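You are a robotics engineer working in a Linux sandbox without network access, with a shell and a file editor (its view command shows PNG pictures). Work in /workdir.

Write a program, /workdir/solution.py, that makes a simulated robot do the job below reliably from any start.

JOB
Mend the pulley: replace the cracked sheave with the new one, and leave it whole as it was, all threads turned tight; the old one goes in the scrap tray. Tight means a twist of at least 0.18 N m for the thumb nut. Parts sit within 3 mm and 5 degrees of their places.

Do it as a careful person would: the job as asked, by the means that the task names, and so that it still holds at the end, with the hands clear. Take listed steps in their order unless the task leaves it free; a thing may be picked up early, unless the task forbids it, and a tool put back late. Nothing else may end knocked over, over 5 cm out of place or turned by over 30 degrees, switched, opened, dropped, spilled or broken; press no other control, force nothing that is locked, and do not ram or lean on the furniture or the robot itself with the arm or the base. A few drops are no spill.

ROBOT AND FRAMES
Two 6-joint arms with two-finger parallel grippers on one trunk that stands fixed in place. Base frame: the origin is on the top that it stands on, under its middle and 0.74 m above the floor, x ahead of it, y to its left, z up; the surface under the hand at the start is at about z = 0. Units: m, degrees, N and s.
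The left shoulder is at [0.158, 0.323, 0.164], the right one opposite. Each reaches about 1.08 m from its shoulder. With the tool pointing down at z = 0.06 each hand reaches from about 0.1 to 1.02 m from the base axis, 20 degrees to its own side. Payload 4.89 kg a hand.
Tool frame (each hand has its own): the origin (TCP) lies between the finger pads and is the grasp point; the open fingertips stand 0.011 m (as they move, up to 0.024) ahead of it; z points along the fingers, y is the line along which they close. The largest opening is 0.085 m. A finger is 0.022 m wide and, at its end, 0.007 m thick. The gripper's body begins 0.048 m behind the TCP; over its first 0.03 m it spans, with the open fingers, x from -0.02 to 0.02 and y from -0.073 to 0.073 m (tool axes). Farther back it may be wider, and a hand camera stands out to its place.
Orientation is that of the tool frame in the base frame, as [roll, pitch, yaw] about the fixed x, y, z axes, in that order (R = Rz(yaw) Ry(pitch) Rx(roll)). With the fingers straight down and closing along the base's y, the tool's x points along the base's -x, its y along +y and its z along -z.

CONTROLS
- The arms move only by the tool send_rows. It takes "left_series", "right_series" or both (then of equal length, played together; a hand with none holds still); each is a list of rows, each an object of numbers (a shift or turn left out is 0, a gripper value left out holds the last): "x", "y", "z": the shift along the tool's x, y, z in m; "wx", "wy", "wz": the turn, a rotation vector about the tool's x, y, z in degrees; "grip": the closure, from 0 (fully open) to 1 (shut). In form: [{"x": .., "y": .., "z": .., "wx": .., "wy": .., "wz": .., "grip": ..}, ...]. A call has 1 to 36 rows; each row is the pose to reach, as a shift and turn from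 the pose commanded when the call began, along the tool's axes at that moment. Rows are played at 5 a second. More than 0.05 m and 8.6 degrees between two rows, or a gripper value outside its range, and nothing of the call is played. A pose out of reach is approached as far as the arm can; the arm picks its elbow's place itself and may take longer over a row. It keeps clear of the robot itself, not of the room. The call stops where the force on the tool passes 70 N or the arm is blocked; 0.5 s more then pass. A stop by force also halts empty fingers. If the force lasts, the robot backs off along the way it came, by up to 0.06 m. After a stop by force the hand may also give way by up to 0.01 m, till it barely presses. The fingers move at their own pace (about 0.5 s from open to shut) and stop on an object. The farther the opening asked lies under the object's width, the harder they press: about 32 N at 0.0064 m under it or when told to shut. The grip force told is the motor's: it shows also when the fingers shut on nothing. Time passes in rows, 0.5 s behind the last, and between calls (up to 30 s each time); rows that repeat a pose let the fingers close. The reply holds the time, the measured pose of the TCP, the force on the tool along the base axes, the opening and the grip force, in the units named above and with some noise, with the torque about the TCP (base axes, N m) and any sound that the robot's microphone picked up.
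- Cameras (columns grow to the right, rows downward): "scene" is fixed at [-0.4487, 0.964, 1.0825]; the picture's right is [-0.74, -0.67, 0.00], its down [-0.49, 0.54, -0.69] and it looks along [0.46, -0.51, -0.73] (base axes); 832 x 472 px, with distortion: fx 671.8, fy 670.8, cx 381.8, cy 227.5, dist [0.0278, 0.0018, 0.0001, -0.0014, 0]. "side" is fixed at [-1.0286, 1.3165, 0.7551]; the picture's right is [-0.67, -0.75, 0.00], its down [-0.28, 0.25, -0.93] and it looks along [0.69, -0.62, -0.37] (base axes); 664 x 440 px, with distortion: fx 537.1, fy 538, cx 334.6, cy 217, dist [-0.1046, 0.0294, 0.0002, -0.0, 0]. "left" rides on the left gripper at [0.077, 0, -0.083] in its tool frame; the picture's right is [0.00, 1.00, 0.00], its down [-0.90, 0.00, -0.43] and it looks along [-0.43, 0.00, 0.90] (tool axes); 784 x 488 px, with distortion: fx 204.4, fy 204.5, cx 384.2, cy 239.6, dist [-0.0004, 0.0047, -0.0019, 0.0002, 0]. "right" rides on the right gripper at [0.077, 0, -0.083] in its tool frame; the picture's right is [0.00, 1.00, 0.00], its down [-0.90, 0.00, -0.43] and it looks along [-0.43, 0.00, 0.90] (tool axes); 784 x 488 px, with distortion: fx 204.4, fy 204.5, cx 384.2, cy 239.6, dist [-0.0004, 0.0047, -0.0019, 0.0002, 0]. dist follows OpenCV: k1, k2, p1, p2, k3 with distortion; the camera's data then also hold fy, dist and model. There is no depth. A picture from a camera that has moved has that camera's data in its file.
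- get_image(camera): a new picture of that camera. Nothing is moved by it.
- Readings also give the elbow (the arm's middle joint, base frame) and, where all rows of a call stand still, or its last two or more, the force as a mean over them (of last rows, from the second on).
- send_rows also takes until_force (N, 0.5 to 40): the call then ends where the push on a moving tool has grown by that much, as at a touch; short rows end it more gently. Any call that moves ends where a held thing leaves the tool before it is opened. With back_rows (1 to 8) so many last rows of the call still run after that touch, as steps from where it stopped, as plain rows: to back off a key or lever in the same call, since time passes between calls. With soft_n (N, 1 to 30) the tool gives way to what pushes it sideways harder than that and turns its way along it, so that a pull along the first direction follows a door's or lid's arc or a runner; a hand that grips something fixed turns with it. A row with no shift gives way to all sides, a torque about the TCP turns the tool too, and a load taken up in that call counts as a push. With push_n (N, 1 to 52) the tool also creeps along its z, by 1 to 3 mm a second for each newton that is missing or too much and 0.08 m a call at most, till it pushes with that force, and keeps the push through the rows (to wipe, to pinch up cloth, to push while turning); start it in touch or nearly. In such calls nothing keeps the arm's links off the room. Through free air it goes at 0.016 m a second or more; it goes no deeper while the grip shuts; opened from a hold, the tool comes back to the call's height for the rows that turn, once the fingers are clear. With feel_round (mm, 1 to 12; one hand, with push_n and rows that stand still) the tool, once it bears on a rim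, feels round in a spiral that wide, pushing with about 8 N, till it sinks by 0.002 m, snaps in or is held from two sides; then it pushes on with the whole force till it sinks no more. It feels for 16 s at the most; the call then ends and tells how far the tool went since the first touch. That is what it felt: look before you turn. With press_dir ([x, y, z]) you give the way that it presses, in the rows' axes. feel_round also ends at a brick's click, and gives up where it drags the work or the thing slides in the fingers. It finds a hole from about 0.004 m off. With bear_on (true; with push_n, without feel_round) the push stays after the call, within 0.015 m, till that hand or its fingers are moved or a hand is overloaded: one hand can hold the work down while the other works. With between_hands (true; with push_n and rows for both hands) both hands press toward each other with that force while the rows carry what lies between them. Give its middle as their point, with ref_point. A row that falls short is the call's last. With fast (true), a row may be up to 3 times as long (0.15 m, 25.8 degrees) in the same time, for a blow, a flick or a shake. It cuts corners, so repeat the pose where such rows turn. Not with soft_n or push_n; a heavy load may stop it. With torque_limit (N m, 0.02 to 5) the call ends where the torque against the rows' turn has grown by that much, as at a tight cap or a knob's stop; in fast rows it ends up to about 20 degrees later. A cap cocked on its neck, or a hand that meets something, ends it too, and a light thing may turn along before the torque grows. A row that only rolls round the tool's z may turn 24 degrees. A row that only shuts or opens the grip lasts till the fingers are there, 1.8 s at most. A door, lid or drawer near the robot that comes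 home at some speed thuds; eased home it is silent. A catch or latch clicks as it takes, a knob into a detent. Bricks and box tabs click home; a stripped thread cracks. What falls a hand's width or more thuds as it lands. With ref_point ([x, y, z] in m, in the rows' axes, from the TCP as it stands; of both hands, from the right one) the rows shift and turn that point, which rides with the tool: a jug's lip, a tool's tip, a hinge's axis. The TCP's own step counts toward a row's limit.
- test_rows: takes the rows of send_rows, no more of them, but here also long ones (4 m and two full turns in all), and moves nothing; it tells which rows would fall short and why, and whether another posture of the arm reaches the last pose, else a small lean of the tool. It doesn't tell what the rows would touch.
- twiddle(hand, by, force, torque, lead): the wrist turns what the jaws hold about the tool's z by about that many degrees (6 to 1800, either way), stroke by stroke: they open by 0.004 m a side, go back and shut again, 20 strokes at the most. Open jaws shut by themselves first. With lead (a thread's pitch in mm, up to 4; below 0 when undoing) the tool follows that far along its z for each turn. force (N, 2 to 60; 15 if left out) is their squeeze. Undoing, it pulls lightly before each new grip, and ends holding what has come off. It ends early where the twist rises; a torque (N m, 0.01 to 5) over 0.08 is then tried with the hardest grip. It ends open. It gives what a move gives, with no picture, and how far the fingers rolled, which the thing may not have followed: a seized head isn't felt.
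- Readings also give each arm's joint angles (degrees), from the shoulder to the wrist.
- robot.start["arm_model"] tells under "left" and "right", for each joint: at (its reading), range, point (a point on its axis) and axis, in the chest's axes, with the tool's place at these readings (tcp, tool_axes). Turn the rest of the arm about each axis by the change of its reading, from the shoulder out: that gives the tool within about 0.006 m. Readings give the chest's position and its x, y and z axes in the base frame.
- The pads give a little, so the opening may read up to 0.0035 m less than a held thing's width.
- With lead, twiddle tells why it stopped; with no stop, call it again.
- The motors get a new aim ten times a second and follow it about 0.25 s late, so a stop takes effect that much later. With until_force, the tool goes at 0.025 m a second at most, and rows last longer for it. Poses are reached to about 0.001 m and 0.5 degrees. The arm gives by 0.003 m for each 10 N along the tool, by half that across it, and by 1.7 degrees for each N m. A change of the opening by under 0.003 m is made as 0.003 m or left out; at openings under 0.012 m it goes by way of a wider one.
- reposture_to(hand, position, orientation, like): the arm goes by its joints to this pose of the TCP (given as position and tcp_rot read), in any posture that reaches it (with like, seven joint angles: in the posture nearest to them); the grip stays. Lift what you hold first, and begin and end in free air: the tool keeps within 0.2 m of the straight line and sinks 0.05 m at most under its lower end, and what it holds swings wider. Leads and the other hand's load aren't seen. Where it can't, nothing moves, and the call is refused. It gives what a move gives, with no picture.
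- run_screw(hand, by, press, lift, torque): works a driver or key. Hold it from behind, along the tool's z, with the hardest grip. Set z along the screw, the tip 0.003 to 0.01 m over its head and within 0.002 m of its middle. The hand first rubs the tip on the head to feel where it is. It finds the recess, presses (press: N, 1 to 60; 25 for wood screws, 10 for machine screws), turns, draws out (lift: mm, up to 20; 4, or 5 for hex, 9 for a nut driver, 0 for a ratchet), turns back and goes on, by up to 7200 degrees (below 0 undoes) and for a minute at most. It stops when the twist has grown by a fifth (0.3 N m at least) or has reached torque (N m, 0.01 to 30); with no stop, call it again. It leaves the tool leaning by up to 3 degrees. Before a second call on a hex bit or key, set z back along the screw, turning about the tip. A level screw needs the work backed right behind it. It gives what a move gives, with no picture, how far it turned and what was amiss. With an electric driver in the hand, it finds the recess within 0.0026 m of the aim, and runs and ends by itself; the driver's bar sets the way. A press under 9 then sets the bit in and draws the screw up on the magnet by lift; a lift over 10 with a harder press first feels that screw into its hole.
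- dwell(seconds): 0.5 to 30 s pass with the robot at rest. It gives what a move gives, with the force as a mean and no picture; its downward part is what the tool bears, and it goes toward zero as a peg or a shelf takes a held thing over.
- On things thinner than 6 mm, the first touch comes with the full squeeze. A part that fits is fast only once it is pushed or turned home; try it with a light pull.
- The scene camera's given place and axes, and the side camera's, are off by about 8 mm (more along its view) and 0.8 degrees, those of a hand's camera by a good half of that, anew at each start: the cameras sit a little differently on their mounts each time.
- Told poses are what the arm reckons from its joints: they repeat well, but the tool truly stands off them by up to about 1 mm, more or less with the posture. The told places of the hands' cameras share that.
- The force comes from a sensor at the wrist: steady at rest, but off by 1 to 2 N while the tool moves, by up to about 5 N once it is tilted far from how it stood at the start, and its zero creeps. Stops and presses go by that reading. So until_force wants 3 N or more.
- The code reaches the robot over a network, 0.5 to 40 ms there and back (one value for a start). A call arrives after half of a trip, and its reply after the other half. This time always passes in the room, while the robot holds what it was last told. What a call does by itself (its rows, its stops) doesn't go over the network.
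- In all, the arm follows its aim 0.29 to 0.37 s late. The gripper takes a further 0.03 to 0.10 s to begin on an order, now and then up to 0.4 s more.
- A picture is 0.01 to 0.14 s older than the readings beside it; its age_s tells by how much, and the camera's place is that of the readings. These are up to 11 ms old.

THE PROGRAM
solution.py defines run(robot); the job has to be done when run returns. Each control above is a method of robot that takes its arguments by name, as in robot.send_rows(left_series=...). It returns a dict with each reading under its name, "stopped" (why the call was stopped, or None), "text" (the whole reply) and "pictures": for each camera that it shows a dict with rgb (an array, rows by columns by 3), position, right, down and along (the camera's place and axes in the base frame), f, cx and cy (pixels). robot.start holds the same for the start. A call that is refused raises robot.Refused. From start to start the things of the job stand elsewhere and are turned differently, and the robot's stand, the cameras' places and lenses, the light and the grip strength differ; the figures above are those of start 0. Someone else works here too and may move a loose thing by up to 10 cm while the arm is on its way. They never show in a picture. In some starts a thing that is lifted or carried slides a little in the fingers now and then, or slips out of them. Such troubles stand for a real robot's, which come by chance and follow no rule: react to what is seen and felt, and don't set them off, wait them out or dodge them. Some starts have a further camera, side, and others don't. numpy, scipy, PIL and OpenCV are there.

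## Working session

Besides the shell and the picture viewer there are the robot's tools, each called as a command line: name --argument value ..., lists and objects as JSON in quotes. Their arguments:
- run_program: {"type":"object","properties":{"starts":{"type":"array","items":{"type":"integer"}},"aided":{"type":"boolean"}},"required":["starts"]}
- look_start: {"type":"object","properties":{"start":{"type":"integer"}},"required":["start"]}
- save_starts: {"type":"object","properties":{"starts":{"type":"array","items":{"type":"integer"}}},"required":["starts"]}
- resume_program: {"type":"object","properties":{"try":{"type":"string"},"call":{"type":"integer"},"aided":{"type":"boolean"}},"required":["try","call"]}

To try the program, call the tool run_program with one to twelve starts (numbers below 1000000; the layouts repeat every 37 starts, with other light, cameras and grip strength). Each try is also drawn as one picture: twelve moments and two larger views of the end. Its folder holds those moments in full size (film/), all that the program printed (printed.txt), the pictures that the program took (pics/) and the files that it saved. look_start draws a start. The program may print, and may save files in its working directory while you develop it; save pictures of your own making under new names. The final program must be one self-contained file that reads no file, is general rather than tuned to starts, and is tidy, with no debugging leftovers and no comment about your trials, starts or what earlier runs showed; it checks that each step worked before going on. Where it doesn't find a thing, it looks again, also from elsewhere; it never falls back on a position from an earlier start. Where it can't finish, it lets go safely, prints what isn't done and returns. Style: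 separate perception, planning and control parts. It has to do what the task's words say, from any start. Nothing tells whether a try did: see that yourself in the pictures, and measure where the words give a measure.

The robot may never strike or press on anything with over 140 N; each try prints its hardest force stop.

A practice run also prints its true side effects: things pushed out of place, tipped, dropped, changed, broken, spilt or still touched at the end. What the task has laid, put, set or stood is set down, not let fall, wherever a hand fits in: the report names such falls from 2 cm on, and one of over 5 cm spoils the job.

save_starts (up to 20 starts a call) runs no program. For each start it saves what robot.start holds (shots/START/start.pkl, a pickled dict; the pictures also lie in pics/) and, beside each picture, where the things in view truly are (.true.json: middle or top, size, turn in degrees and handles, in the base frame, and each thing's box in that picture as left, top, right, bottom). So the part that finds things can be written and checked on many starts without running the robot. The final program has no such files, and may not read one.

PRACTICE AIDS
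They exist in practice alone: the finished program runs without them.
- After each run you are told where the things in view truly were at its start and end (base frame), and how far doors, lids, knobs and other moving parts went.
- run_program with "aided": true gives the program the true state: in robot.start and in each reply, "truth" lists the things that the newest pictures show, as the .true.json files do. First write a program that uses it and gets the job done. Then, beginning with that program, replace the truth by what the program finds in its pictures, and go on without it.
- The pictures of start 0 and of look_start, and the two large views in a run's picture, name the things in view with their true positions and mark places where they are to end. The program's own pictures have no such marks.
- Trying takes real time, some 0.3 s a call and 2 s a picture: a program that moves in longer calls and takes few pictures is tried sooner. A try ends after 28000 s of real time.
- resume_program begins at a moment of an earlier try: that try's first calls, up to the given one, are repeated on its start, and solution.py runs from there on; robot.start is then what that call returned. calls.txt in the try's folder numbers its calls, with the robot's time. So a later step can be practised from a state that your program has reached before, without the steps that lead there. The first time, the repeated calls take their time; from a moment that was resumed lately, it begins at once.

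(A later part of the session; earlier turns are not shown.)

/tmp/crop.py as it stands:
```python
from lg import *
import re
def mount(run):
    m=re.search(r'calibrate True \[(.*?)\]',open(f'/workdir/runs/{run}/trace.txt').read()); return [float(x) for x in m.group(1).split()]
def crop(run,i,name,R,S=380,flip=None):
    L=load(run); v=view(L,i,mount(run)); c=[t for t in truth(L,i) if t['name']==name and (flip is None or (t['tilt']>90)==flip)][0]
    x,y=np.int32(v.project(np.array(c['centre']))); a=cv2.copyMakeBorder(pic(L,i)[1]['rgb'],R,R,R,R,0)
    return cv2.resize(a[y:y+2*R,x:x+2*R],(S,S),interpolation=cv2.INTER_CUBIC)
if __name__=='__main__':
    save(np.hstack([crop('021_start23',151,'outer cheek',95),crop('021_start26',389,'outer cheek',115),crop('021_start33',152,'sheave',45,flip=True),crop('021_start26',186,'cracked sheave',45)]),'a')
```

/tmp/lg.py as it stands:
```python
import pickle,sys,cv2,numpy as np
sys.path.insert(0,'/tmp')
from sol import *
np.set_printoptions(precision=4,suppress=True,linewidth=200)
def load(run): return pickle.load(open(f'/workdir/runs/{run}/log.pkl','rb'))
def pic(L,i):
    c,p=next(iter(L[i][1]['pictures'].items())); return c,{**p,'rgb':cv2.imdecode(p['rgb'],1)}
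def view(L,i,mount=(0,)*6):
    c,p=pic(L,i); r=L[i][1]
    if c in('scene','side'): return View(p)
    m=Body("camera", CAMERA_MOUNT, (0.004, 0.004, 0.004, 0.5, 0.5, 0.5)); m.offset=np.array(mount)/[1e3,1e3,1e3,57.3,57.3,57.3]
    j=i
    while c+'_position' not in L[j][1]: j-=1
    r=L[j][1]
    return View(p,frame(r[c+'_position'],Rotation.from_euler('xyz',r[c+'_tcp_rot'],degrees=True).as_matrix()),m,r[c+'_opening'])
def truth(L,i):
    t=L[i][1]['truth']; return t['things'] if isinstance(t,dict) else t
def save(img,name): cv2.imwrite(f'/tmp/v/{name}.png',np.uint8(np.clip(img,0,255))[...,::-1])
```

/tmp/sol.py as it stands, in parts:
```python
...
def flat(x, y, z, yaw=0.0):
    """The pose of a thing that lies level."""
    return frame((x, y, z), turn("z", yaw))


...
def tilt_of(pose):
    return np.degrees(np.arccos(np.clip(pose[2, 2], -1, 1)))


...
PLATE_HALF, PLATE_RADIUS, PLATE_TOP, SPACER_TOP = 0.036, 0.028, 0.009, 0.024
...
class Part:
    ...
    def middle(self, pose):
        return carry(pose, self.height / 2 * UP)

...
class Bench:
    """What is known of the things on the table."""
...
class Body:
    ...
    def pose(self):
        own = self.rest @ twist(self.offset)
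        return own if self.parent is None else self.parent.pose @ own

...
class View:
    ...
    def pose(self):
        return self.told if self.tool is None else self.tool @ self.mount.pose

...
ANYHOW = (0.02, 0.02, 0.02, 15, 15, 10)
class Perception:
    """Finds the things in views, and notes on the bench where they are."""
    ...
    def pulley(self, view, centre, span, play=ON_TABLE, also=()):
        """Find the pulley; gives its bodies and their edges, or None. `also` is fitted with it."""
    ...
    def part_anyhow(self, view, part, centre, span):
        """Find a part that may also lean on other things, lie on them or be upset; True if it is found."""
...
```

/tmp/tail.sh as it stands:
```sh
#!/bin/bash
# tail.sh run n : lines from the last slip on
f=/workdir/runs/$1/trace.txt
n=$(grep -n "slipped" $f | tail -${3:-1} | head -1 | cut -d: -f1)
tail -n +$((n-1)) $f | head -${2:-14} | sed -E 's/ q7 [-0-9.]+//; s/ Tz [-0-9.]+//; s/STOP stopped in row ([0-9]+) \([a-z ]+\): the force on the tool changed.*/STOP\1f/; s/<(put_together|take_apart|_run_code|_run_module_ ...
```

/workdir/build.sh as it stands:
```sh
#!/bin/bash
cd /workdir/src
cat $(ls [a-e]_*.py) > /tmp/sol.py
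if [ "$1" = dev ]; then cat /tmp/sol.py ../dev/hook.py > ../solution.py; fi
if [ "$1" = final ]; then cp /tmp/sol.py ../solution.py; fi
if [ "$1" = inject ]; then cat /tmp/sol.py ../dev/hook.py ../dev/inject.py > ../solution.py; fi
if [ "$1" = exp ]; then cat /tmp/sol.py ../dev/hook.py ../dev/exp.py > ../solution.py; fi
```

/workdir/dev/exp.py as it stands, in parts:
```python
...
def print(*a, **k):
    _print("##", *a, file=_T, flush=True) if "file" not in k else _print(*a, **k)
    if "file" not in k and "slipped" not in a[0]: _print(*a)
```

```bash
cd /workdir; sed -n 150,616p src/c_plan.py
```

```text
def effort(a, b):
    """A measure of the way between stances, in metres."""
    change = np.subtract(a, b)
    return (np.linalg.norm(change[..., :3], axis=-1) + 0.15 * np.linalg.norm(change[..., 3:5], axis=-1)
            + 0.0003 * np.abs(change[..., 5]))


def grip_on(part, yaw, tilt=0.0, along=0.0):
    """The part's pose in the tool's frame when the pads hold it by its rim, just over its foot."""
    axes = pointing_down(yaw, tilt)
    lowest = (0.002 if part.shape == "nut" else 0.0015) + 0.011 * abs(axes[2, 0])
    middle = max(lowest + 0.002, min(part.height, PLATE_TOP))
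    reach = finger_tip(part.width) + (middle - lowest) / axes[2, 2]
    return inverse(frame((along, 0, middle) - reach * axes[:, 2], axes))


def wide_for(part):
    """The opening with which the fingers pass round a part."""
    return part.width + 0.018


def lowest_tip(tool, part):
    """The height of the fingertips' lowest corner as they shut on a part."""
    corners = [box_corners((-0.011, 0.011), (-opening / 2 - 0.007, opening / 2 + 0.007), (finger_tip(opening),))
               for opening in (part.width, wide_for(part))]
    return carry(tool, np.vstack(corners))[:, 2].min()


def same_fingers(tool, other, opening):
    """Whether the fingertips are in about the same two places at both tool poses."""
    tips = np.array([(0, side * opening / 2, finger_tip(opening)) for side in (-1, 1)])
    return any(np.abs(carry(tool, tips) - carry(other, pair)).max() < 0.012 for pair in (tips, tips[::-1]))


def any_grips(part, pose, ground):
    """Grips across the rim of a part that may lie anyhow, as deep as the ground allows, with their costs."""
    rim, tip = SHAPES[part.shape][0], finger_tip(part.width)
    level = np.degrees(np.arctan2(-pose[2, 0], pose[2, 1]))
    alongs = (0, -0.02, 0.02, -0.035, 0.035) if part.is_plate else (0,)
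    for yaw in (90, 270) if part.is_plate else level + np.arange(0, 360, 10):
        across = pose[:3, :3] @ turn("z", yaw)[:, 0]
        if abs(across[2]) > 0.45:
            continue
        side = np.cross(UP, across) / np.hypot(*across[:2])
        for lean, along, depth in itertools.product(LEANS, alongs, (0.011, 0.003)):
            axes = np.column_stack([side, across, np.cross(side, across)]) @ turn("y", -lean)
            line = carry(pose, np.linspace((along, 0, rim.bottom), (along, 0, rim.top), 5))
            tool = frame(line[2] - (tip - depth) * axes[:, 2], axes)
            tool = shifted(tool, max(0.0, ground + 0.0015 - lowest_tip(tool, part)) * UP)
            x, _, z = carry(inverse(tool), line).T
            bite = np.minimum(tip - z, 0.011 - np.abs(x)).max()
            if bite > 0.003:
                grip = inverse(tool) @ pose
                slant = 180 - tilt_of(grip)
                yield grip, 0.015 * slant + 0.005 * abs(lean) + 10 * abs(along) + abs(across[2]) - 10 * bite


def attitude(part, grip):
    """The pose on a level ground in which a held part can be let go: upright, if the tool can lean so far.

    Else it is on its rim or upside down, to be taken afresh. It hangs a little where the fingertips land first.
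    """
    for degrees in (0, -15, 15, -90, 90, 180):
        pose = part.resting(part.upset(grip[1, :3], degrees), 0.0)
        tool = pose @ inverse(grip)
        if min(LEANS) - 1 < np.degrees(np.arctan2(-tool[2, 0], -tool[2, 2])) < max(LEANS) + 1:
            break
    return shifted(pose, max(0.0, -lowest_tip(tool, part)) * UP)


CRUISE = LEAFLET_TOP + 0.075  # a TCP this high passes over all that stands on the table
OVER_PINS = MAT_TOP + STUD_TOP + 0.021  # what is this high passes over the pulley
ROOM, NEAR = 0.008, 0.003  # the gaps kept on the way and at work
LEANS = (0, -15, 15, -25, 25, -35, 35, -45, 45, -55)  # of the tool; above zero its camera goes down
SHOVES = (0.03, 0.06, 0.09, 0.12)  # how far a part may be pushed
SWEEP = 66  # how far a hand turns a nut in one stroke while the other hand holds the pulley

# The camera stand between the arms, as posts and as balls.
STAND_POSTS = np.array([(0, 0, 0.052, 0.047), (0.058, -0.013, 0.016, 0.112), (0.058, 0.013, 0.016, 0.112),
                        *((x, 0, 0.028, 0.112) for x in np.linspace(-0.1, 0.04, 6))])
STAND_BALLS = beads((0, 0, 0.11), (-0.17, 0, 0.82), 0.023, 30)


class Planner:
    """Chooses poses and ways that keep the arms off the room, the things and each other."""

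    def __init__(self, bench, arms):
        self.bench, (self.left, self.right) = bench, arms
        self.left.other, self.right.other = self.right, self.left
        self.fixed_posts = np.vstack([STAND_POSTS, *((*arm.shoulder[:2], 0.077, 0.03) for arm in arms)])
        # The robot keeps each hand, reckoned as wide open, out of these balls round the arms' feet.
        self.feet = np.array([(*arm.shoulder[:2], z, radius) for arm in arms for z, radius in ((0.02, 0.091), (0.064, 0.101))])
        self.open_hand = gripper_balls(0.085)
        # Till the mat is found, the room is known to be free only as far as the arms first stood.
        balls = np.vstack([arm.bulk(arm.stance, arm.gripper()) for arm in arms])
        self.first_span = (balls[:, 0] + balls[:, 3]).max() + 0.02, (balls[:, 1] - balls[:, 3]).min() - 0.05
        self.random = np.random.default_rng(0)

    # ---- Clearance -------------------------------------------------------------------

    def gap_to_leaflet(self, balls):
        x, y, z = np.moveaxis(carry(inverse(self.bench.leaflet), balls[..., :3]), -1, 0)
        face = (z * LEAFLET_LEAN - x * LEAFLET_TOP) / np.hypot(LEAFLET_LEAN, LEAFLET_TOP)
        sides = np.stack([face, z - LEAFLET_TOP, x - LEAFLET_DEPTH, np.abs(y) - LEAFLET_HALF])
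        return (sides.max(0) - 1.4 * balls[..., 3]).min(1) - 0.01

    def clearance(self, arm, stances, gripper, without=(), beside=None):
        """The least gap at each stance; `beside` is the other arm's bulk, if not as it stands."""
        posture = arm.solve(stances)
        hand = arm.placed(posture, gripper)
        whole = np.hstack([posture.trunk[:, 4:], posture.forearm, posture.wrist, hand])
        if beside is None:
            beside = arm.other.bulk(arm.other.stance, arm.other.gripper())
        own = [gap_to_balls(whole, STAND_BALLS) - 0.005, gap_to_balls(arm.shunned(posture, hand), beside) - 0.005,
               gap_to_balls(np.hstack([posture.wrist[:, 4:], hand]), posture.trunk + arm.KEPT_OFF),
               gap_to_balls(hand, posture.forearm), gap_to_balls(arm.placed(posture, self.open_hand), self.feet)]
        gaps = [np.min(own, 0) - arm.caution, (hand[:, :4, 2] - hand[:, :4, 3]).min(1) - MAT_TOP,
                gap_to_posts(np.hstack([posture.wrist, hand]), np.vstack([self.fixed_posts, self.bench.posts(without)]))]
        if self.bench.mat is None:
            front, flank = self.first_span
            gaps.append((hand[..., 2] - hand[..., 3]).min(1) - LEAFLET_TOP - 0.02)
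        else:
            front, flank = self.bench.walls
            gaps.append(self.gap_to_leaflet(whole))
        gaps += [front - (whole[..., 0] + whole[..., 3]).max(1), (whole[..., 1] - whole[..., 3]).min(1) - flank]
        gaps.append(np.where(posture.slack < 0, 0.0005 * posture.slack - 0.004, np.inf))
        return np.min(gaps, 0)

    def at_rest(self, arm):
        return arm.bulk(arm.rest, self.open_hand)

    def workable(self, arm, poses, gripper, rise, without, beside=None, near=NEAR):
        """Which tool poses the hand can come down to from `rise` above them."""
        stances = arm.stances(poses)
        good = np.arange(len(stances))
        for share, margin in ((0, near), (1, ROOM), (0.33, near), (0.67, near)):
            if len(good):
                lifted = stances[good] + (0, 0, share * rise, 0, 0, 0)
                good = good[self.clearance(arm, lifted, gripper, without, beside) > margin]
        return np.isin(np.arange(len(stances)), good)

    def easiest(self, arm, poses, gripper, rise, without, costs=0.0, beside=None, near=NEAR):
        """The index of the workable tool pose that is soonest reached, or None."""
        order = np.argsort(costs + arm.efforts(arm.stances(poses)))
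        for batch in np.array_split(order, len(order) // 48 + 1):
            good = batch[self.workable(arm, np.asarray(poses)[batch], gripper, rise, without, beside, near)]
            if len(good):
                return good[0]
        return None

    # ---- Ways ------------------------------------------------------------------------

    def stopovers(self, arm, start, goal):
        """Stances by way of which a detour may lead."""
        stances = []
        for end, far in ((start, goal), (goal, start)):
            for z in (far[2], end[2] + 0.03, end[2] + 0.07, end[2] + 0.14, CRUISE):
                if z > end[2]:
                    stances += [(*end[:2], z, *end[3:]), (*end[:2], z, 0, 0, end[5]), (*end[:2], z, 0, 0, far[5])]
            for share in (0.33, 0.67):
                between = end + share * (far - end)
                stances += [(*between[:2], z, *between[3:]) for z in (end[2], end[2] + 0.03)]
        headings = arm.side * arm.solve([start, goal]).joints[:, 0]
        for _ in range(100):
            heading = self.random.uniform(headings.min() - 30, headings.max() + 30)
            place = arm.shoulder + turn("z", heading) @ (self.random.uniform(0.2, 0.55), arm.side * arm.OFFSET, 0)
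            stances.append((*place[:2], self.random.uniform(0.06, 0.42), 0, 0, self.random.choice([start[5], goal[5]])))
        return np.array(stances)

    def route(self, arm, goal, gripper):
        """Stances that lead to the goal in clear straight legs."""
        nodes = np.vstack([arm.stance, goal, self.stopovers(arm, arm.stance, goal)])
        room = np.minimum(self.clearance(arm, nodes, gripper), ROOM)
        nodes, room = (a[(room >= ROOM) | (np.arange(len(a)) < 2)] for a in (nodes, room))

        def clear(a, b):
            """From or to a tight place a leg may be as tight, but no tighter."""
            least = max(min(room[a], room[b], ROOM) - 0.0015, -0.05)
            return (self.clearance(arm, np.linspace(nodes[a], nodes[b], 7)[1:-1], gripper).min() > least
                    and self.clearance(arm, arm.steps(nodes[a], nodes[b], 0.012, 5), gripper).min() > least)

        came, queue = {}, [(0.0, 0.0, 0, -1)]
        while queue and room[1] > 0:
            _, cost, node, before = heapq.heappop(queue)
            if node in came or before >= 0 and not clear(before, node):
                continue
            came[node] = before
            if node == 1:
                way = [1]
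                while came[way[0]]:
                    way.insert(0, came[way[0]])
                return nodes[way]
            for after in set(range(len(nodes))) - set(came):
                further = cost + effort(nodes[node], nodes[after]) + 0.02
                heapq.heappush(queue, (further + effort(nodes[after], goal), further, after, node))
        return None

    # ---- Looking ---------------------------------------------------------------------

    def viewpoints(self, arm, target, distance, tilts, without=()):
        """Stances from which the hand's camera sees the target from about that far."""
        ray = turn("y", -17) @ UP
        eye = CAMERA_MOUNT[:3, 3]
        sight = beads(eye + 0.03 * ray, eye + (distance - 0.045) * ray, 0.006, 9)
        axes = [pointing_down(yaw, tilt) for tilt in tilts for yaw in range(0, 360, 15)]
        stances = arm.stances([frame(target - spin @ (eye + distance * ray), spin) for spin in axes])
        gripper = arm.gripper(None if arm.load else 0.085)
        return stances[(self.clearance(arm, stances, gripper) > ROOM)
                       & (self.clearance(arm, stances, np.vstack([gripper, sight]), without) > 0)]

    def viewpoint(self, arm, target, distance, without=()):
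        for stretch, tilts in ((1, (0,)), (1, (-15, 15, -30, 30)), (1.35, (0, -15, 15, -30, 30)), (1.8, (0, -20, 20, 35))):
            stances = self.viewpoints(arm, target, stretch * distance, tilts, without)
            if len(stances):
                return stances[np.argmin(arm.efforts(stances))]
        return None

    def ring_of_views(self, arm, target, without):
        """Up to four viewpoints, rolled as far from each other as may be."""
        ring = np.zeros((0, 6))
        for distance, tilts in ((0.17, (0,)), (0.22, (0,)), (0.22, (0, -15, 15, -30, 30)), (0.3, (0, -20, 20, -35, 35))):
            stances = self.viewpoints(arm, target, distance, tilts, without)
            if len(stances) >= 4:
                rolls = np.linspace(max(stances[:, 5].min(), -135), min(stances[:, 5].max(), 135), 4)
                leans = np.linalg.norm(stances[:, 3:5], axis=1)
                ring = stances[[np.argmin(np.abs(stances[:, 5] - roll) + 50 * leans) for roll in rolls]]
                if np.ptp(rolls) > 150:
                    break
        return ring if not len(ring) or abs(ring[0, 5] - arm.stance[5]) < abs(ring[-1, 5] - arm.stance[5]) else ring[::-1]

    # ---- Taking and putting ----------------------------------------------------------

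    def rise_for(self, part, pose, in_pulley):
        """How far over its place a part is clear of what lies round it."""
        clear = OVER_PINS - part.heights(pose)[0]
        return clear if in_pulley else max(clear, 0.045) if self.bench.by_pulley(part, pose) else 0.045

    def seat_yaws(self, part):
        """The turns of the tool about a part in the pulley at which the fingers miss the studs."""
        offsets = (0,) if part.is_plate else range(0, 180, 15) if part.shape == "nut" else (0, -12, 12, -24, 24)
        return np.array([offset + half for offset in offsets for half in (0, 180)], float)

    def grips(self, part, pose, in_pulley, plain):
        """The grips to choose from, each with its cost. Plain ones are upright and in the middle."""
        if in_pulley:
            yaws = self.seat_yaws(part) - yaw_of(inverse(self.bench.pulley) @ pose)
            return [(grip_on(part, yaw), 0.003 * abs(wrap(yaw, 180))) for yaw in yaws]
        leans = (0,) if plain else LEANS[:-1] if tilt_of(pose) < 1 else ()
        square = [(grip_on(part, yaw, lean), 0.02 * abs(lean) - 0.2)
                  for yaw in range(0, 360, 180 if part.is_plate else 10) for lean in leans]
        return square if plain else [*square, *any_grips(part, pose, self.bench.ground(pose[:2, 3]))]

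    def grip(self, arm, part, pose, in_pulley, plain=False, beside=None):
        """The easiest grip on a part that lies at this pose, or None."""
        bench, gripper = self.bench, gripper_balls(wide_for(part))
        choice = self.grips(part, pose, in_pulley, plain)
        if plain and part.is_plate and not in_pulley:
            seat = bench.pulley @ part.seat
            fitting = self.workable(arm, [seat @ inverse(grip) for grip, _ in choice], gripper,
                                    self.rise_for(part, seat, True), ["pulley"], beside)
            choice = list(itertools.compress(choice, fitting)) or choice
        for bump in part.bumps:
            choice = [(grip, cost) for grip, cost in choice if not same_fingers(pose @ inverse(grip), bump, part.width)]
        if not choice:
            return None
        grips, costs = map(np.array, zip(*choice))
        tools, rise = np.array([pose @ inverse(g) for g in grips]), self.rise_for(part, pose, in_pulley)
        covers = {"shroud": bench.by_pulley(part, pose), "lid": bench.in_tray(pose[:2, 3])}
        without = ["pulley"] if in_pulley else [part, *filter(covers.get, covers)]
        sights = beads(tools[:, :3] @ CAMERA_MOUNT[:, 3] + rise * UP, carry(pose, part.height * UP), NUT_RADIUS, 12)
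        costs += 0.3 * (gap_to_posts(sights, np.vstack([self.fixed_posts, bench.posts(without)])) < 0)
        for near in (NEAR,) if plain or in_pulley else (NEAR, -0.002):
            best = self.easiest(arm, tools, gripper, rise, without, costs, beside, near)
            if best is not None:
                return grips[best]
        return None

    def shove(self, arm, part):
        """How shut fingers can push a part out of a tight place: their first pose and its shift; or None.

        A short push that frees it is best, else a long one, if need be with other parts swept along.
        """
        bench, middle, beside = self.bench, part.middle(part.pose), self.at_rest(arm.other)
        lying = flat(*middle[:2], bench.ground(middle), yaw_of(part.pose))
        discs = np.column_stack([carry(lying, part.discs()[:, :3]), part.discs()[:, 3]])
        rear = frame((-part.width / 2 - PLATE_HALF * part.is_plate, 0, 0))
        heights = np.linspace(middle[2] - lying[2, 3] - 0.003, 0.002, 3)
        kinds = [*itertools.product([True], [[part]], SHOVES), *itertools.product([False], ([part], bench.parts), SHOVES[:0:-1])]
        for (freeing, swept, length), yaw in itertools.product(kinds, range(0, 360, 180 if part.is_plate else 20)):
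            heading = lying @ flat(0, 0, 0, yaw)
            shift, posts = length * heading[:3, 0], np.vstack([self.fixed_posts, bench.posts([*swept, "shroud"])])
            way = discs + np.linspace(0, np.append(shift, 0), 8)[:, None]
            gaps = np.minimum(gap_to_posts(way, posts), self.gap_to_leaflet(way))
            if gaps.min() < min(gaps[0], 0.002) - 0.006:
                continue
            if freeing and (gaps[-1] < 0.003 or self.grip(arm, part, shifted(lying, shift), False, False, beside) is None):
                continue
            if plan := self.push(arm, part, heading @ rear, heights, length, swept):
                return plan
        return None

    def topple(self, arm, part):
        """Like `shove`, for a plate that stands on its edge: it is to fall flat where there is most room."""
        middle, face = part.middle(part.pose), part.pose[:3, 2]
        if not part.is_plate or abs(face[2]) > 0.3:
            return None
        posts = np.vstack([self.fixed_posts, self.bench.posts([part, "shroud"])])

        def room(heading):
            landing = carry(heading @ flat(part.width / 2 + 0.005, 0, 0, 90), part.discs()[:, :3])
            return gap_to_posts(np.column_stack([landing, part.discs()[:, 3]]), posts)

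        backward = flat(*middle[:2], self.bench.ground(middle), np.degrees(np.arctan2(-face[1], -face[0])))
        heading = max([backward, backward @ flat(0, 0, 0, 180)] if part.shape == "cheek" else [backward], key=room)
        if room(heading) < -0.025:
            return None
        return self.push(arm, part, heading @ frame((-part.height / 2, 0, 0)), [0.8 * part.width], 0.025, [part])

    def push(self, arm, part, rear, heights, length, swept):
        """A free pose of shut fingers behind a part's rear, and their shift that pushes it so far along x."""
        gripper, beside = gripper_balls(0.0), self.at_rest(arm.other)
        for aside, behind in itertools.product((0, -0.004, 0.004, -0.008, 0.008, -0.013, 0.013), (0.015, 0.035)):
            starts, shift = [], (length + behind - 0.008) * rear[:3, 0]
            for height, lean, yaw in itertools.product(heights, LEANS[:7], range(0, 360, 90)):
                axes = pointing_down(yaw, lean)
                tips = (-behind, aside, height + 0.011 * abs(axes[2, 0]))
                starts.append(rear @ frame(tips - finger_tip(0.0) * axes[:, 2], axes))
            free = self.workable(arm, starts, gripper, OVER_PINS, ["shroud"], beside, 0.0)
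            for step in np.linspace(0, shift, 10):
                stances = arm.stances([shifted(start, step) for start in starts])
                free &= self.clearance(arm, stances, gripper, [*swept, "shroud"], beside) > 0
            if free.any():
                return starts[np.argmax(free)], shift
        return None

    def turned_for(self, arm, pose, yaws, rise, without, opening, costs=0.0):
        """The pose for the held part, turned so that the tool has the easiest of these yaws."""
        held = yaw_of(arm.grip)
        poses = [pose @ flat(0, 0, 0, yaw + 180 - held) for yaw in yaws]
        best = self.easiest(arm, [p @ inverse(arm.grip) for p in poses], arm.gripper(opening), rise, without, costs)
        return None if best is None else poses[best]

    def parking(self, arm):
        """A free place near the pulley for the held part, where the right hand can take it again."""
        bench, part = self.bench, arm.load
        spots = np.array(list(itertools.product(np.arange(0, 0.6, 0.012), np.arange(-0.42, 0.42, 0.012), [0.0])))
        posts = np.vstack([self.fixed_posts + (0, 0, 0.015, 0), bench.posts()])
        now = yaw_of(arm.pose(arm.stance) @ arm.grip)
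        yaws = [now, 90 + 180 * round((now - 90) / 180), 180 * round(now / 180)] if part.is_plate else [now]
        places = []
        for yaw in yaws:
            discs = np.pad(spots, ((0, 0), (0, 1)))[:, None] + np.column_stack(
                [part.discs()[:, :3] @ turn("z", yaw).T, part.discs()[:, 3]])
            margins = bench.mat_margin(discs[..., :3])
            on_mat, off_mat = margins.min(1) > part.width / 2 + 0.006, margins.max(1) < -part.width / 2 - 0.012
            free = (on_mat | off_mat) & (gap_to_posts(discs, posts) > 0.032) & (self.gap_to_leaflet(discs) > 0.015)
            costs = np.hypot(*(spots[:, :2] - bench.pulley[:2, 3]).T) + 0.03 * off_mat + 0.0003 * abs(yaw - now)
            places += [(cost, x, y, MAT_TOP * on, yaw) for cost, (x, y, _), on in zip(costs[free], spots[free], on_mat[free])]
        standing = attitude(part, arm.grip)
        for _, *place in sorted(places):
            poses = [flat(*place) @ flat(0, 0, 0, yaw) @ standing for yaw in range(0, 360, 360 if part.is_plate else 30)]
            best = self.easiest(arm, [p @ inverse(arm.grip) for p in poses], arm.gripper(wide_for(part)), 0.045, ())
            if best is not None and self.can_go_on(part, part.settled(poses[best], place[2])):
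                return poses[best]
        return None

    def can_go_on(self, part, pose):
        """Whether the right hand can take a parked part plainly or, if it is upset, turn it further upright."""
        grip = self.grip(self.right, part, pose, False, tilt_of(pose) < 45, self.at_rest(self.left))
        return grip is not None and tilt_of(attitude(part, grip)) < max(tilt_of(pose) - 45, 1)

    def tray_place(self, arm, opening):
        """Where the held sheave can be set in the tray, if need be leaning a little from the arm."""
        tray, poses, costs = at_height(self.bench.tray, TRAY_FLOOR), [], []
        outward = np.cross(UP, tray[:3, 3] - arm.shoulder)
        for x, y, yaw, lean in itertools.product((0, -0.015, 0.015), (0, -0.015, 0.015), range(0, 360, 30), (0, 7, 14, 20)):
            level = tray @ flat(x, y, SHEAVE_RADIUS * np.sin(np.radians(lean)), yaw + 180 - yaw_of(arm.grip))
            poses.append(frame(level[:3, 3], about(outward, lean) @ level[:3, :3]))
            costs.append(10 * np.hypot(x, y) + 0.05 * lean)
        best = self.easiest(arm, [p @ inverse(arm.grip) for p in poses], arm.gripper(opening), 0.045, ["lid"], np.array(costs))
        return None if best is None else poses[best]

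    def side_view(self, arm, over):
        """A tool pose beside `over` from which both the held part and the pulley are seen."""
        poses = [over @ frame((x, y, z)) for z in (0, -0.03) for x, y in ((-0.04, -0.08), (-0.04, 0.08), (-0.11, 0))]
        costs = np.array([0, 0, 0.2, 0.3, 0.3, 0.5])
        best = self.easiest(arm, poses, arm.gripper(), 0.0, (), costs)
        return over if best is None else poses[best]

    # ---- Turning the nuts ------------------------------------------------------------

    def roll_range(self, nut_pose, beside=None):
        """The widest stretch of the right arm's last joint that is free over a nut."""
        arm, nut, rolls = self.right, self.bench.nuts[0], np.arange(-160, 161, 10)
        stances = np.tile(arm.stances(nut_pose @ inverse(grip_on(nut, 0))), (len(rolls), 1))
        stances[:, 5] = rolls
        free = self.workable(arm, arm.solve(stances).tool, gripper_balls(wide_for(nut)),
                             self.rise_for(nut, nut_pose, True), ["pulley"], beside)
        runs = [[roll for roll, _ in run] for ok, run in itertools.groupby(zip(rolls, free), lambda pair: pair[1]) if ok]
        widest = max(runs, key=len, default=[0])
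        return widest[0], widest[-1]

    def two_hands(self, pulley):
        """For each arm a nut and a grip on it, leaning apart, with room for a stroke; or None."""
        nuts = sorted(self.bench.nuts, key=lambda nut: -(pulley @ nut.seat)[1, 3])
        gripper, nobody = gripper_balls(wide_for(nuts[0])), np.array([[0, 0, 9.0, 0]])
        options = []
        for arm, nut in zip((self.left, self.right), nuts):
            seat, inward, found = pulley @ nut.seat, 180 * (nut.seat[0, 3] > 0), []
            for aside, tilt in itertools.product((0, -20, 20, -40, 40, -60, 60), (14, 20, 8, 26, 3)):
                grip = grip_on(nut, inward + aside, tilt)
                stroke = [seat @ flat(0, 0, 0, a) @ inverse(grip) for a in np.linspace(-SWEEP / 2, SWEEP / 2, 5)]
                if self.workable(arm, stroke, gripper, 0.035, ["pulley"], nobody).all():
                    found.append((abs(aside) + 2 * abs(tilt - 15), nut, grip, stroke))
            options.append(found)
        for pair in sorted(itertools.product(*options), key=lambda pair: pair[0][0] + pair[1][0])[:80]:
            holders = [arm.bulk(arm.stances(option[3][2]), gripper) for arm, option in zip((self.left, self.right), pair)]
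            if all(self.workable(arm, option[3], gripper, 0.035, ["pulley"], holder).all()
                   for arm, option, holder in zip((self.left, self.right), pair, holders[::-1])):
                return [option[1:3] for option in pair]
        return None

    # ---- Room to work on the pulley --------------------------------------------------

    def suits(self, pulley):
        """Whether every step of the job can be done with the pulley at this pose."""
        beside, plate = self.at_rest(self.left), self.bench.layers[1]
        poses = [pulley @ flat(0, 0, PLATE_TOP, yaw) @ inverse(grip_on(plate, 0)) for yaw in (0, 180)]
        return (self.workable(self.right, poses, gripper_balls(wide_for(plate)), OVER_PINS - PLATE_TOP, ["pulley"], beside).any()
                and all(np.ptp(self.roll_range(pulley @ nut.seat, beside)) >= 150 for nut in self.bench.nuts)
                and self.two_hands(pulley) is not None)

    def pulley_grip(self, plate, *poses):
        """A grip on the top plate that the right hand can keep with the pulley at all these poses."""
        grips = [grip_on(plate, yaw, tilt, along) for along in (0, -0.02, 0.02, -0.035, 0.035)
                 for tilt in (0, -15, 15) for yaw in (0, 180)]
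        good = np.all([self.workable(self.right, [pose @ plate.seat @ inverse(grip) for grip in grips],
                                     gripper_balls(wide_for(plate)), self.rise_for(plate, pose @ plate.seat, True), ["pulley"])
                       for pose in poses], 0)
        return grips[np.argmax(good)] if good.any() else None

    def work_place(self, plate):
        """The nearest pose on the mat that suits the job and that the pulley can be slid to."""
        bench, line = self.bench, np.arange(-0.15, 0.151, 0.015)
        posts = np.vstack([self.fixed_posts, bench.posts(["pulley"])])
        spine = [(x, 0, 0) for x in np.linspace(-EYE_X + 0.01, EYE_X - 0.01, 7)]

        def gap(pose):
            return gap_to_posts(np.column_stack([carry(pose, spine), np.full(7, PLATE_RADIUS)]), posts)

        def moved(x, y, yaw):
            return shifted(swung(bench.pulley, bench.pulley[:2, 3], yaw), (x, y, 0))

        moves = sorted(itertools.product(line, line, (0, -15, 15, -30, 30, -45, 45)),
                       key=lambda move: np.hypot(*move[:2]) + 0.001 * abs(move[2]))
        tried = 0
        for move in moves:
            pose = moved(*move)
            way = [moved(*np.multiply(move, share)) for share in (0.25, 0.5, 0.75)]
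            if (bench.mat_margin(carry(pose, spine[1:-1])).min() < PLATE_RADIUS or gap(pose) < 0.02
                    or min(map(gap, way)) < min(gap(bench.pulley), 0.01) - 0.001):
                continue
            if self.suits(pose) and self.pulley_grip(plate, bench.pulley, *way, pose) is not None:
                return pose
            if (tried := tried + 1) > 300:
                break
        return None
```

```bash
cd /workdir; cat runs/027_start1/printed.txt | cut -c1-160 | tail -5; bash /tmp/tail.sh 027_start1 32; cat src/d_control.py
```

```text
Mishap: the middle plate slipped from the fingers.
Mishap: the middle plate isn't where it was seen.
Mishap: the fingers didn't shut on the middle plate.
Mishap: the fingers didn't shut on the middle plate.
Stopped: the middle plate can't be found. Not done: take the pulley apart; put the cracked sheave in the scrap tray; put the pulley together with the new sheave
171 r go<travel<hover<park 2 t311 [0.1481,0.0254,0.1102] F [-0.6,0.1,-0.1] op 0.068 
## Mishap: the middle plate slipped from the fingers.
172 r go<travel<view_of<inspect 1 t312 [0.1482,0.0529,0.1278] F [0.0,-0.9,-0.9] op 0.0848 
173 PIC right look<view_of<inspect<find_part
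 sightings middle plate [(0.481,0.116,0.099,108.545),(0.426,0.204,0.029,78.545),(0.385,0.208,0.049,83.545)]
 part None None
 ANYHOW middle plate False False [0.148 0.025 0.012] tilt 0 | true [([0.211,0.046,0.02],130)]
174 r go<travel<look_round<find_part 15 t318 [0.1212,0.0187,0.1246] F [-0.2,0.2,0.2] op 0.0848 
175 PIC right look<look_round<find_part
 sightings middle plate [(0.465,0.208,0.053,83.545),(0.434,0.204,0.029,78.545),(0.388,0.166,0.015,138.545)]
 part None None
 ANYHOW middle plate False False [0.148 0.025 0.012] tilt 0 | true [([0.211,0.046,0.02],130)]
176 r go<travel<look_round<find_part 12 t322 [0.141,0.0518,0.1245] F [-0.6,-0.1,-0.3] op 0.0848 
177 PIC right look<look_round<find_part
 sightings middle plate [(0.418,0.208,0.043,83.545),(0.409,0.114,0.099,108.545),(0.405,0.106,0.069,128.545)]
 part None None
 ANYHOW middle plate False False [0.148 0.025 0.012] tilt 0 | true [([0.211,0.046,0.02],130)]
178 r go<travel<look_round<find_part 13 t328 [0.1745,0.0322,0.1247] F [-1.3,-0.3,0.1] op 0.0848 
179 PIC right look<look_round<find_part
 sightings middle plate [(0.452,0.204,0.031,78.545),(0.389,0.114,0.111,113.545),(0.384,0.124,0.057,88.545)]
 part None None
 ANYHOW middle plate False False [0.148 0.025 0.012] tilt 0 | true [([0.211,0.046,0.02],130)]
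180 r go<travel<look_round<find_part 12 t333 [0.1551,-0.001,0.1252] F [-0.5,0.2,-0.1] op 0.0848 
181 PIC right look<look_round<find_part
 sightings middle plate [(0.486,0.202,0.027,78.545),(0.385,0.208,0.053,83.545),(0.376,0.114,0.113,113.545)]
 part None None
 ANYHOW middle plate False False [0.148 0.025 0.012] tilt 0 | true [([0.211,0.046,0.02],130)]
182 r go<travel<view_of<overviews 5 t336 [0.1408,0.0525,0.2824] F [-0.7,0.0,-0.7] op 0.0848 
183 PIC right look<view_of<overviews<find_part
 sightings middle plate [(0.581,0.362,0.161,63.545),(0.485,0.356,0.141,63.545),(0.482,0.204,0.029,78.545)]
184 r go<travel<rest<use 19 t341 [0.3598,-0.2198,0.3398] F [-1.1,0.2,0.0] op 0.0848 
185 r go<travel<view_of<overviews 11 t344 [0.2491,0.0722,0.2809] F [-0.5,-0.6,0.0] op 0.0848 


# ======================================================================================
# Control
# ======================================================================================

class Mishap(Trouble):
    """Something went wrong that another look and another try may put right."""


class NoWay(Mishap):
    """No free way was found; nothing has moved."""


class InTheWay(Mishap):
    """A hand has met something near a pose that wasn't known to be there."""

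    def __init__(self, text, hand, pose):
        super().__init__(text)
        self.hand, self.pose = hand, pose


def ladder(*stretches):
    """Depths that go down by stretches, each given as its length and its longest step."""
    depths = [0.0]
    for length, step in stretches:
        if length > 0:
            depths += list(depths[-1] + np.linspace(0, length, int(np.ceil(length / step)) + 1)[1:])
    return depths[1:]


class Hand:
    """Moves one arm, and keeps its model up to date with the readings."""

    def __init__(self, robot, name):
        self.robot, self.name, self.arm = robot, name, Arm(name, robot.start)
        self.mount = Body("camera", CAMERA_MOUNT, (0.004, 0.004, 0.004, 0.5, 0.5, 0.5))
        self.calibrated = False
        self.read(robot.start)
        self.aim, self.came_from = self.pose, None

    def read(self, reply):
        own = {key[len(self.name) + 1:]: value for key, value in reply.items() if key.startswith(self.name)}
        self.pose = frame(own["position"], Rotation.from_euler("xyz", own["tcp_rot"], degrees=True).as_matrix())
        self.force, self.torque = np.array(own.get("mean force", own["contact_force"])), np.array(own["ft_torque"])
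        self.arm.stance = self.arm.stances(self.pose)[0]
        self.arm.opening = float(np.clip(own["opening"], 0, 0.085))

    def look(self):
        picture = self.robot.get_image(camera=self.name)["pictures"][self.name]
        return View(picture, self.pose, self.mount, self.arm.opening)

    def send(self, rows, opening=None, **options):
        """Play rows of shift and turn in degrees; True if the call was stopped."""
        series = [dict(zip(("x", "y", "z", "wx", "wy", "wz"), map(float, row))) for row in rows]
        if opening is not None:
            series[0]["grip"] = float(np.clip(1 - opening / 0.085, 0, 1))
        try:
            reply = self.robot.send_rows(**{f"{self.name}_series": series}, **options)
        except self.robot.Refused as refusal:
            raise Mishap(f"a move of the {self.name} hand was refused: {refusal}") from refusal
        self.read(reply)
        # The commanded pose isn't told; it is reckoned, and drawn toward the measured one.
        lag = inverse(self.pose) @ self.aim @ twist(np.append(rows[-1][:3], np.radians(rows[-1][3:])))
        short = any("out of reach" in key for key in reply)
        kept = 0.0 if short or reply["stopped"] else 0.65
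        self.aim = self.pose @ twist(kept * np.append(lag[:3, 3], Rotation.from_matrix(lag[:3, :3]).as_rotvec()))
        if self.arm.load is not None and not self.spans(self.arm.load):
            raise Mishap(f"the {self.arm.load.name} slipped from the fingers")
        if short:
            self.arm.caution = min(self.arm.caution + 0.007, 0.021)
            raise Mishap(f"the {self.name} hand fell short")
        return bool(reply["stopped"])

    def play(self, poses, opening=None, **options):
        """Go through these poses in one call; True if it was stopped."""
        changes = [inverse(self.aim) @ pose for pose in poses]
        rows = [np.append(c[:3, 3], Rotation.from_matrix(c[:3, :3]).as_rotvec(degrees=True)) for c in changes]
        return self.send(rows, opening, **options)

    def go(self, stance, opening=None, pace=0.04, **options):
        """Go straight to a stance through free air."""
        self.came_from = self.arm.stances(self.aim)[0]
        poses = self.arm.solve(self.arm.steps(self.came_from, stance, pace, 7.5)).tool
        for batch in np.array_split(poses, len(poses) // 22 + 1):
            if self.play(batch, opening, **options) or np.linalg.norm(self.pose[:3, 3] - batch[-1][:3, 3]) > 0.008:
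                raise InTheWay(f"the {self.name} hand was stopped on its way", self, self.pose)
        self.came_from = None

    def retreat(self):
        """Go back some of the way, if the last one wasn't gone to its end."""
        if self.came_from is not None:
            here = self.arm.stance
            self.go(here + min(1.0, 0.06 / (effort(here, self.came_from) + 1e-6)) * (self.came_from - here))

    def slide(self, pose, pace=0.02, **options):
        self.go(self.arm.stances(pose)[0], None, pace, **options)

    def rise(self, by, pace=0.015):
        if by > 0:
            self.slide(shifted(self.aim, by * UP), pace)

    def lower(self, depths, force):
        """Go down through these depths till something is touched; True if so."""
        return self.play([shifted(self.aim, -depth * UP) for depth in depths], until_force=force)

    def wait(self):
        """Stand still, for a steady reading of the force."""
        self.send(np.zeros((3, 6)))

    def spans(self, part):
        return -0.0045 < self.arm.opening - part.width < 0.003

    def shut_on(self, part):
        """Shut the fingers; True if they stop at the part's width."""
        self.send(np.zeros((1, 6)), 0.0)
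        return self.spans(part)

    def open_to(self, opening):
        self.arm.load = self.arm.grip = None
        self.send(np.zeros((1, 6)), opening)

    def roll_to(self, roll, pitch=0.0, step=23.5, **options):
        """Roll the last joint to an angle; gives the clockwise turn made.

        On a thread the hand follows its pitch and bears down, so that the work doesn't turn along.
        """
        before = self.arm.stance[5]
        degrees = self.arm.side * (roll - before)
        shares = np.linspace(0, 1, int(abs(degrees) / step) + 2)
        rows = np.outer(shares, (0, 0, pitch * degrees / 360, 0, 0, degrees))
        self.send(np.vstack([rows + (0, 0, 0.0018, 0, 0, 0), rows[-1]]) if pitch else rows[1:], **options)
        return self.arm.side * (self.arm.stance[5] - before)

    def is_anchored(self):
        """Whether what the fingers hold resists a light pull upward."""
        self.wait()
        before = self.force[2]
        self.play([shifted(self.aim, 0.002 * UP)] * 4)
        anchored = self.force[2] - before < -1.8
        if anchored:
            self.play([shifted(self.aim, -0.002 * UP)])
        return anchored

    def swing(self, centre, degrees):
        """Turn the tool about the upright through a point."""
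        angles = np.linspace(0, degrees, int(abs(degrees) / 6) + 2)[1:]
        if self.play([swung(self.aim, centre, angle) for angle in (*angles, degrees)]):
            raise Mishap(f"the {self.name} hand was stopped in its turn")

    def twist_about(self, centre):
        """The torque on the tool about the upright through a point."""
        return self.torque[2] + np.cross(self.pose[:3, 3] - centre, self.force)[2]
```

```bash
cd /workdir; cat dev/exp.py; cat /tmp/ed.py; sed -n 1,149p src/c_plan.py | grep -n "def \|^class " | cut -c1-140
```

```text
# ---- dev experiment: throw parts down and recover them ----
import random as _random
_R = _random.Random(int(abs(time.time()) * 1000) % 100000)
def _true(part):
    c = [t for t in _TRUTH[0] if t["name"] == _TN.get(part.shape, part.shape)]
    return min(c, key=lambda t: np.linalg.norm(np.array(t["centre"][:2]) - part.pose[:2, 3])) if c else {}
def _throw(job, part):
    hand, b = job.right, job.bench
    job.take(part)
    for _ in range(300):
        if part.shape == "nut":
            where = b.pulley @ flat(_R.uniform(-.1, .1), _R.choice((-1, 1)) * _R.uniform(.045, .1), 0, _R.uniform(0, 360))
            pose = at_height(where, _R.uniform(.04, .09)) @ part.upset(hand.arm.grip[1, :3], _R.choice((-55, 55)))
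        elif part.is_plate:
            pose = at_height(b.pulley @ flat(_R.uniform(-.03, .03), _R.choice((-1, 1)) * _R.uniform(.029, .045), 0, _R.uniform(-12, 12) + _R.choice((0, 180))), .095)
        else:
            pose = at_height(b.pulley @ flat(_R.uniform(-.07, .07), _R.choice((-1, 1)) * _R.uniform(.027, .04), 0, _R.uniform(0, 360)), .095)
        tool = pose @ inverse(hand.arm.grip); st = hand.arm.stances(tool)
        if job.planner.clearance(hand.arm, st, hand.arm.gripper(wide_for(part)))[0] > ROOM: break
    job.travel(hand, st[0])
    hand.send(np.zeros((1, 6)), wide_for(part))
def _exp(robot):
    job = Job(robot); b = job.bench
    _take, _shove, log = job.take, job.shove, []
    def take(part):
        _take(part); log.append("take(%d/%d)" % (tilt_of(part.pose), _true(part).get("tilt", -1)))
    def shove(part):
        log.append("shove(%d/%d)" % (tilt_of(part.pose), _true(part).get("tilt", -1))); _shove(part)
    job.take, job.shove = take, shove
    def trial(part):
        try:
            job.retry(_throw, job, part, tries=1)
        except Trouble: pass
        log.clear(); n = _N[0]
        try:
            job.bring(part, "loose"); ok = "ok"
        except Trouble as t: ok = "FAIL " + str(t)
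        t = _true(part)
        _print(n, part.name[:9], *log, ok, "tilt", t.get("tilt"))
        return ok == "ok"
    job.survey(); job.retry(job.make_room)
    job.bring(b.nuts[0], "loose")
    all(trial(b.nuts[0]) for _ in range(_NUT))
    job.bring(b.nuts[1], "loose"); job.bring(b.layers[3], "loose")
    all(trial(b.layers[3]) for _ in range(_CHEEK)) and all(trial(b.spare) for _ in range(_SHEAVE))
    job.leave()
_run = _exp; _NUT, _CHEEK, _SHEAVE = 0, 4, 2
_p0 = print
def print(*a, **k):
    _print("##", *a, file=_T, flush=True) if "file" not in k else _print(*a, **k)
    if "file" not in k and "slipped" not in a[0]: _print(*a)
def sub(p,*pairs):
    p='/workdir/src/'+{'a':'a_base','b':'b_vision','c':'c_plan','d':'d_control','e':'e_task'}[p]+'.py'
    s=open(p).read()
    for a,b in pairs:
        assert s.count(a)==1,(s.count(a),a)
        s=s.replace(a,b)
    open(p,'w').write(s)
def between(p,start,end,new):
    p='/workdir/src/'+{'a':'a_base','b':'b_vision','c':'c_plan','d':'d_control','e':'e_task'}[p]+'.py'
    s=open(p).read(); assert s.count(start)==1,(s.count(start),start)
    i=s.index(start); j=len(s) if end is None else s.index(end,i+1)
    open(p,'w').write(s[:i]+new+s[j:])
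7:def beads(start, end, radius, count):
13:def gap_to_balls(balls, others):
20:def gap_to_posts(balls, posts):
28:def gripper_balls(opening, load=None, grip=None):
44:class Arm:
58:    def __init__(self, name, start):
66:    def solve(self, stances):
104:    def stances(self, poses):
112:    def pose(self, stance):
115:    def gripper(self, opening=None):
119:    def placed(posture, balls):
124:    def shunned(self, posture, hand):
128:    def bulk(self, stance, gripper):
132:    def efforts(self, stances):
137:    def steps(self, start, end, length, degrees):
```

```bash
cd /tmp; cat > /tmp/ol.py <<'E'
from lg import *
rows=[]
for a in sys.argv[1:]:
    run,*ids=a.split(':')
    L=load(run); ims=[]
    for i in ids:
        v=view(L,int(i)); red, green, blue = np.moveaxis(cv2.GaussianBlur(v.image, (0, 0), 0.7), 2, 0)
        o=(2*green-red-blue)/(red+green+blue+40)
        ims.append(np.dstack([np.clip(o[100:340,230:550]/0.08*255,0,255)]*3))
    rows.append(np.hstack(ims))
save(np.vstack(rows),'last')
E
python /tmp/ol.py 027_start37:251:253:259 027_start13:221:223:229
```

```text
(no output)
```

View /tmp/v/last.png

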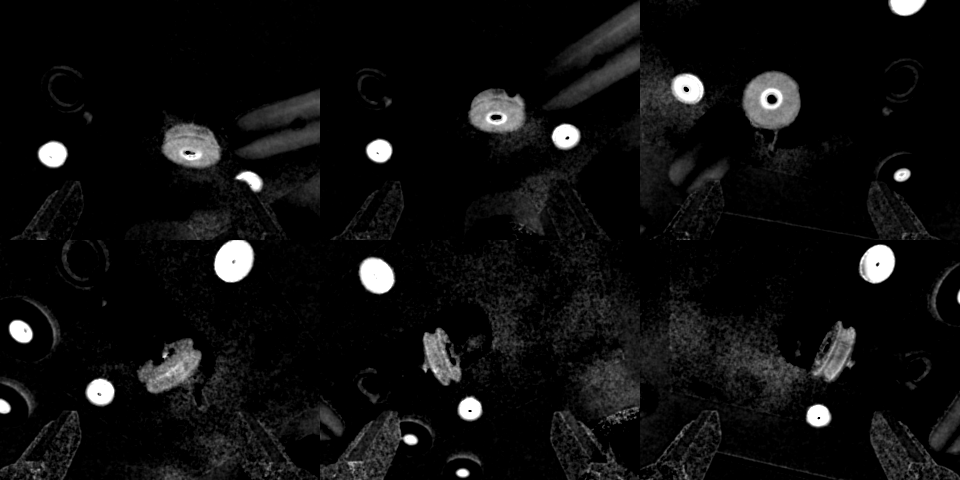

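```bash
cd /tmp; cat > /tmp/st2.py <<'E'
from lg import *
from crop import mount
import re,time
TN={'cheek':'outer cheek','nut':'thumb nut'}
def trace_before(run,j):
    out=[]
    for line in open(f'/workdir/runs/{run}/trace.txt'):
        m=re.match(r'(\d+) ',line)
        if m and int(m.group(1))>=j: break
        out.append(line)
    return ''.join(out)
def bench_at(run,L,j,shape):
    "bench rebuilt from the truth, with the part of this shape lost"
    b=Bench(); T=truth(L,j); tr=trace_before(run,j)
    m=re.findall(r'room True \[(.*?)\] \[(.*?)\]',tr)[-1]; a,c=([float(x) for x in s.split()] for s in m)
    b.mat,b.leaflet=flat(a[0],a[1],0,a[2]),flat(c[0],c[1],0,c[2]); b.walls=(a[0]+.43,a[1]-.69)
    t=[float(x) for x in re.findall(r'tray True \[(.*?)\]',tr)[-1].split()]; b.tray=flat(t[0],t[1],0,t[2])
    b.pulley=flat(*[float(x) for x in re.findall(r'pulley \[(.*?)\] shell',tr)[-1].split()])
    for p in b.parts: p.place='gone'
    lost=truth_=None
    for t in T:
        sh={v:k for k,v in TN.items()}.get(t['name'],t['name'])
        cands=[p for p in b.parts if p.shape==sh and p.place=='gone']
        if not cands: continue
        if sh==shape and lost is None and (sh not in('sheave','nut') or min(t['tilt'],180-t['tilt'])>4):
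            lost,truth_=cands[0],t; lost.place='lost'; lost.fallen=True; lost.pose=flat(*t['centre'][:2],0,t['yaw']); continue
        seat=[p for p in cands if np.linalg.norm((b.pulley@p.seat)[:2,3]-t['centre'][:2])<.008]
        if sh=='sheave' and seat:
            p=cands[0]; p.seat=flat(0,0,PLATE_TOP if t['centre'][2]<.03 else .033); p.place='pulley'
        elif seat: seat[0].place='pulley'
        else: p=cands[-1]; p.place='loose'; p.pose=flat(*t['centre'][:2],t['foot_top_z'][0],t['yaw'])
    return b,lost,truth_
def cases(run,name):
    n=0
    for line in open(f'/workdir/runs/{run}/trace.txt'):
        m=re.match(r'(\d+) ',line)
        if m: n=int(m.group(1)); cam=line.split()[2] if ' PIC ' in line else None
        m=re.match(r'\s+ANYHOW %s (True|False)'%name,line)
        if m and cam=='right': yield n,m.group(1)
if __name__=='__main__':
    shape=sys.argv[1]; name={'cracked sheave':'lower sheave','cheek':'outer cheek'}.get(shape,shape); lim=int(sys.argv[2])
    for run in sys.argv[3:]:
        try: cs=list(cases(run,name))
        except FileNotFoundError: continue
        if not cs: continue
        L=load(run); res=[]
        for j,was in cs:
            b,p,t=bench_at(run,L,j,shape)
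            if p is None or (t['tilt']<3 and t['centre'][2]<.016 and len(res)>=lim): continue
            if len(res)>=10: break
            t0=time.time(); ok=Perception(b).part_anyhow(view(L,j,mount(run)),p,p.pose[:2,3],.12)
            f=(lambda x:x) if shape in('middle plate','nut') else (lambda x:min(x,180-x))
            e=1e3*np.linalg.norm(p.middle(p.pose)-t['centre'])
            res.append(('%d:%s%.0f/%d:%.0f'%(j,'!' if e>5 or abs(f(tilt_of(p.pose))-f(t['tilt']))>9 else '',f(tilt_of(p.pose)),f(t['tilt']),e) if ok else '%d:--/%d'%(j,t['tilt']))+('' if (was=='True')==ok else '*'))
        print(run,*res,flush=True)
E
cd /workdir; ./build.sh; cd /tmp; (python st2.py 'cracked sheave' 0 $(ls /workdir/runs | grep -E '^02[1-7]') > /tmp/c0.txt 2>&1 &) ; python st2.py 'middle plate' 0 $(ls /workdir/runs | grep -E '^02[1-7]') 2>&1 | awk 'NF>1'; sleep 20; awk 'NF>1' /tmp/c0.txt
```

```text
021_start23 262:0/4:3 270:0/3:3 272:0/3:2
021_start24 152:2/0:2 154:1/0:2 162:2/0:1 164:1/0:1 213:7/7:1 215:6/7:2 236:31/31:1
021_start33 162:1/0:1 164:1/0:1 173:1/0:1 175:1/0:1
021_start51 210:4/2:2 212:3/2:2 220:3/3:1 222:4/3:1
023_start17 188:0/3:2
023_start4 189:0/4:2
026_start12 240:10/10:1 242:10/10:2 253:11/11:2 255:11/11:1 267:11/11:2 269:11/11:1
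026_start37 321:6/6:1 323:6/6:1
026_start7 209:--/12 211:--/12 213:--/12 215:12/12:1 217:--/12*
027_start1 173:--/130 175:--/130 177:--/130 179:--/130 181:--/130 188:!51/130:14 196:!45/136:14 205:!44/136:14 215:--/137 217:!43/137:14
027_start12 176:49/49:1 184:0/0:1 186:0/0:2 193:0/0:1 195:0/0:1 243:0/3:2 251:0/3:2 253:0/3:2
027_start15 172:3/4:1
027_start22 257:16/16:1 259:15/16:2 266:17/16:2 268:16/16:1
027_start28 210:11/11:1 212:11/11:1
027_start30 196:--/96 198:95/96:3 206:!0/174:6 215:!9/178:16 217:!3/178:14 219:!2/178:14
027_start36 206:0/4:1 208:0/4:2
021_start26 166:36/36:1 168:35/36:2 178:0/0:1 186:0/0:1 188:0/0:1 195:0/0:0 197:0/0:1
021_start33 196:--/0
021_start34 186:--/0
027_start13 223:--/90 225:--/90 227:--/90 229:--/90 231:--/90
027_start37 253:--/146 255:--/146 257:--/146 259:--/146 261:--/146
```

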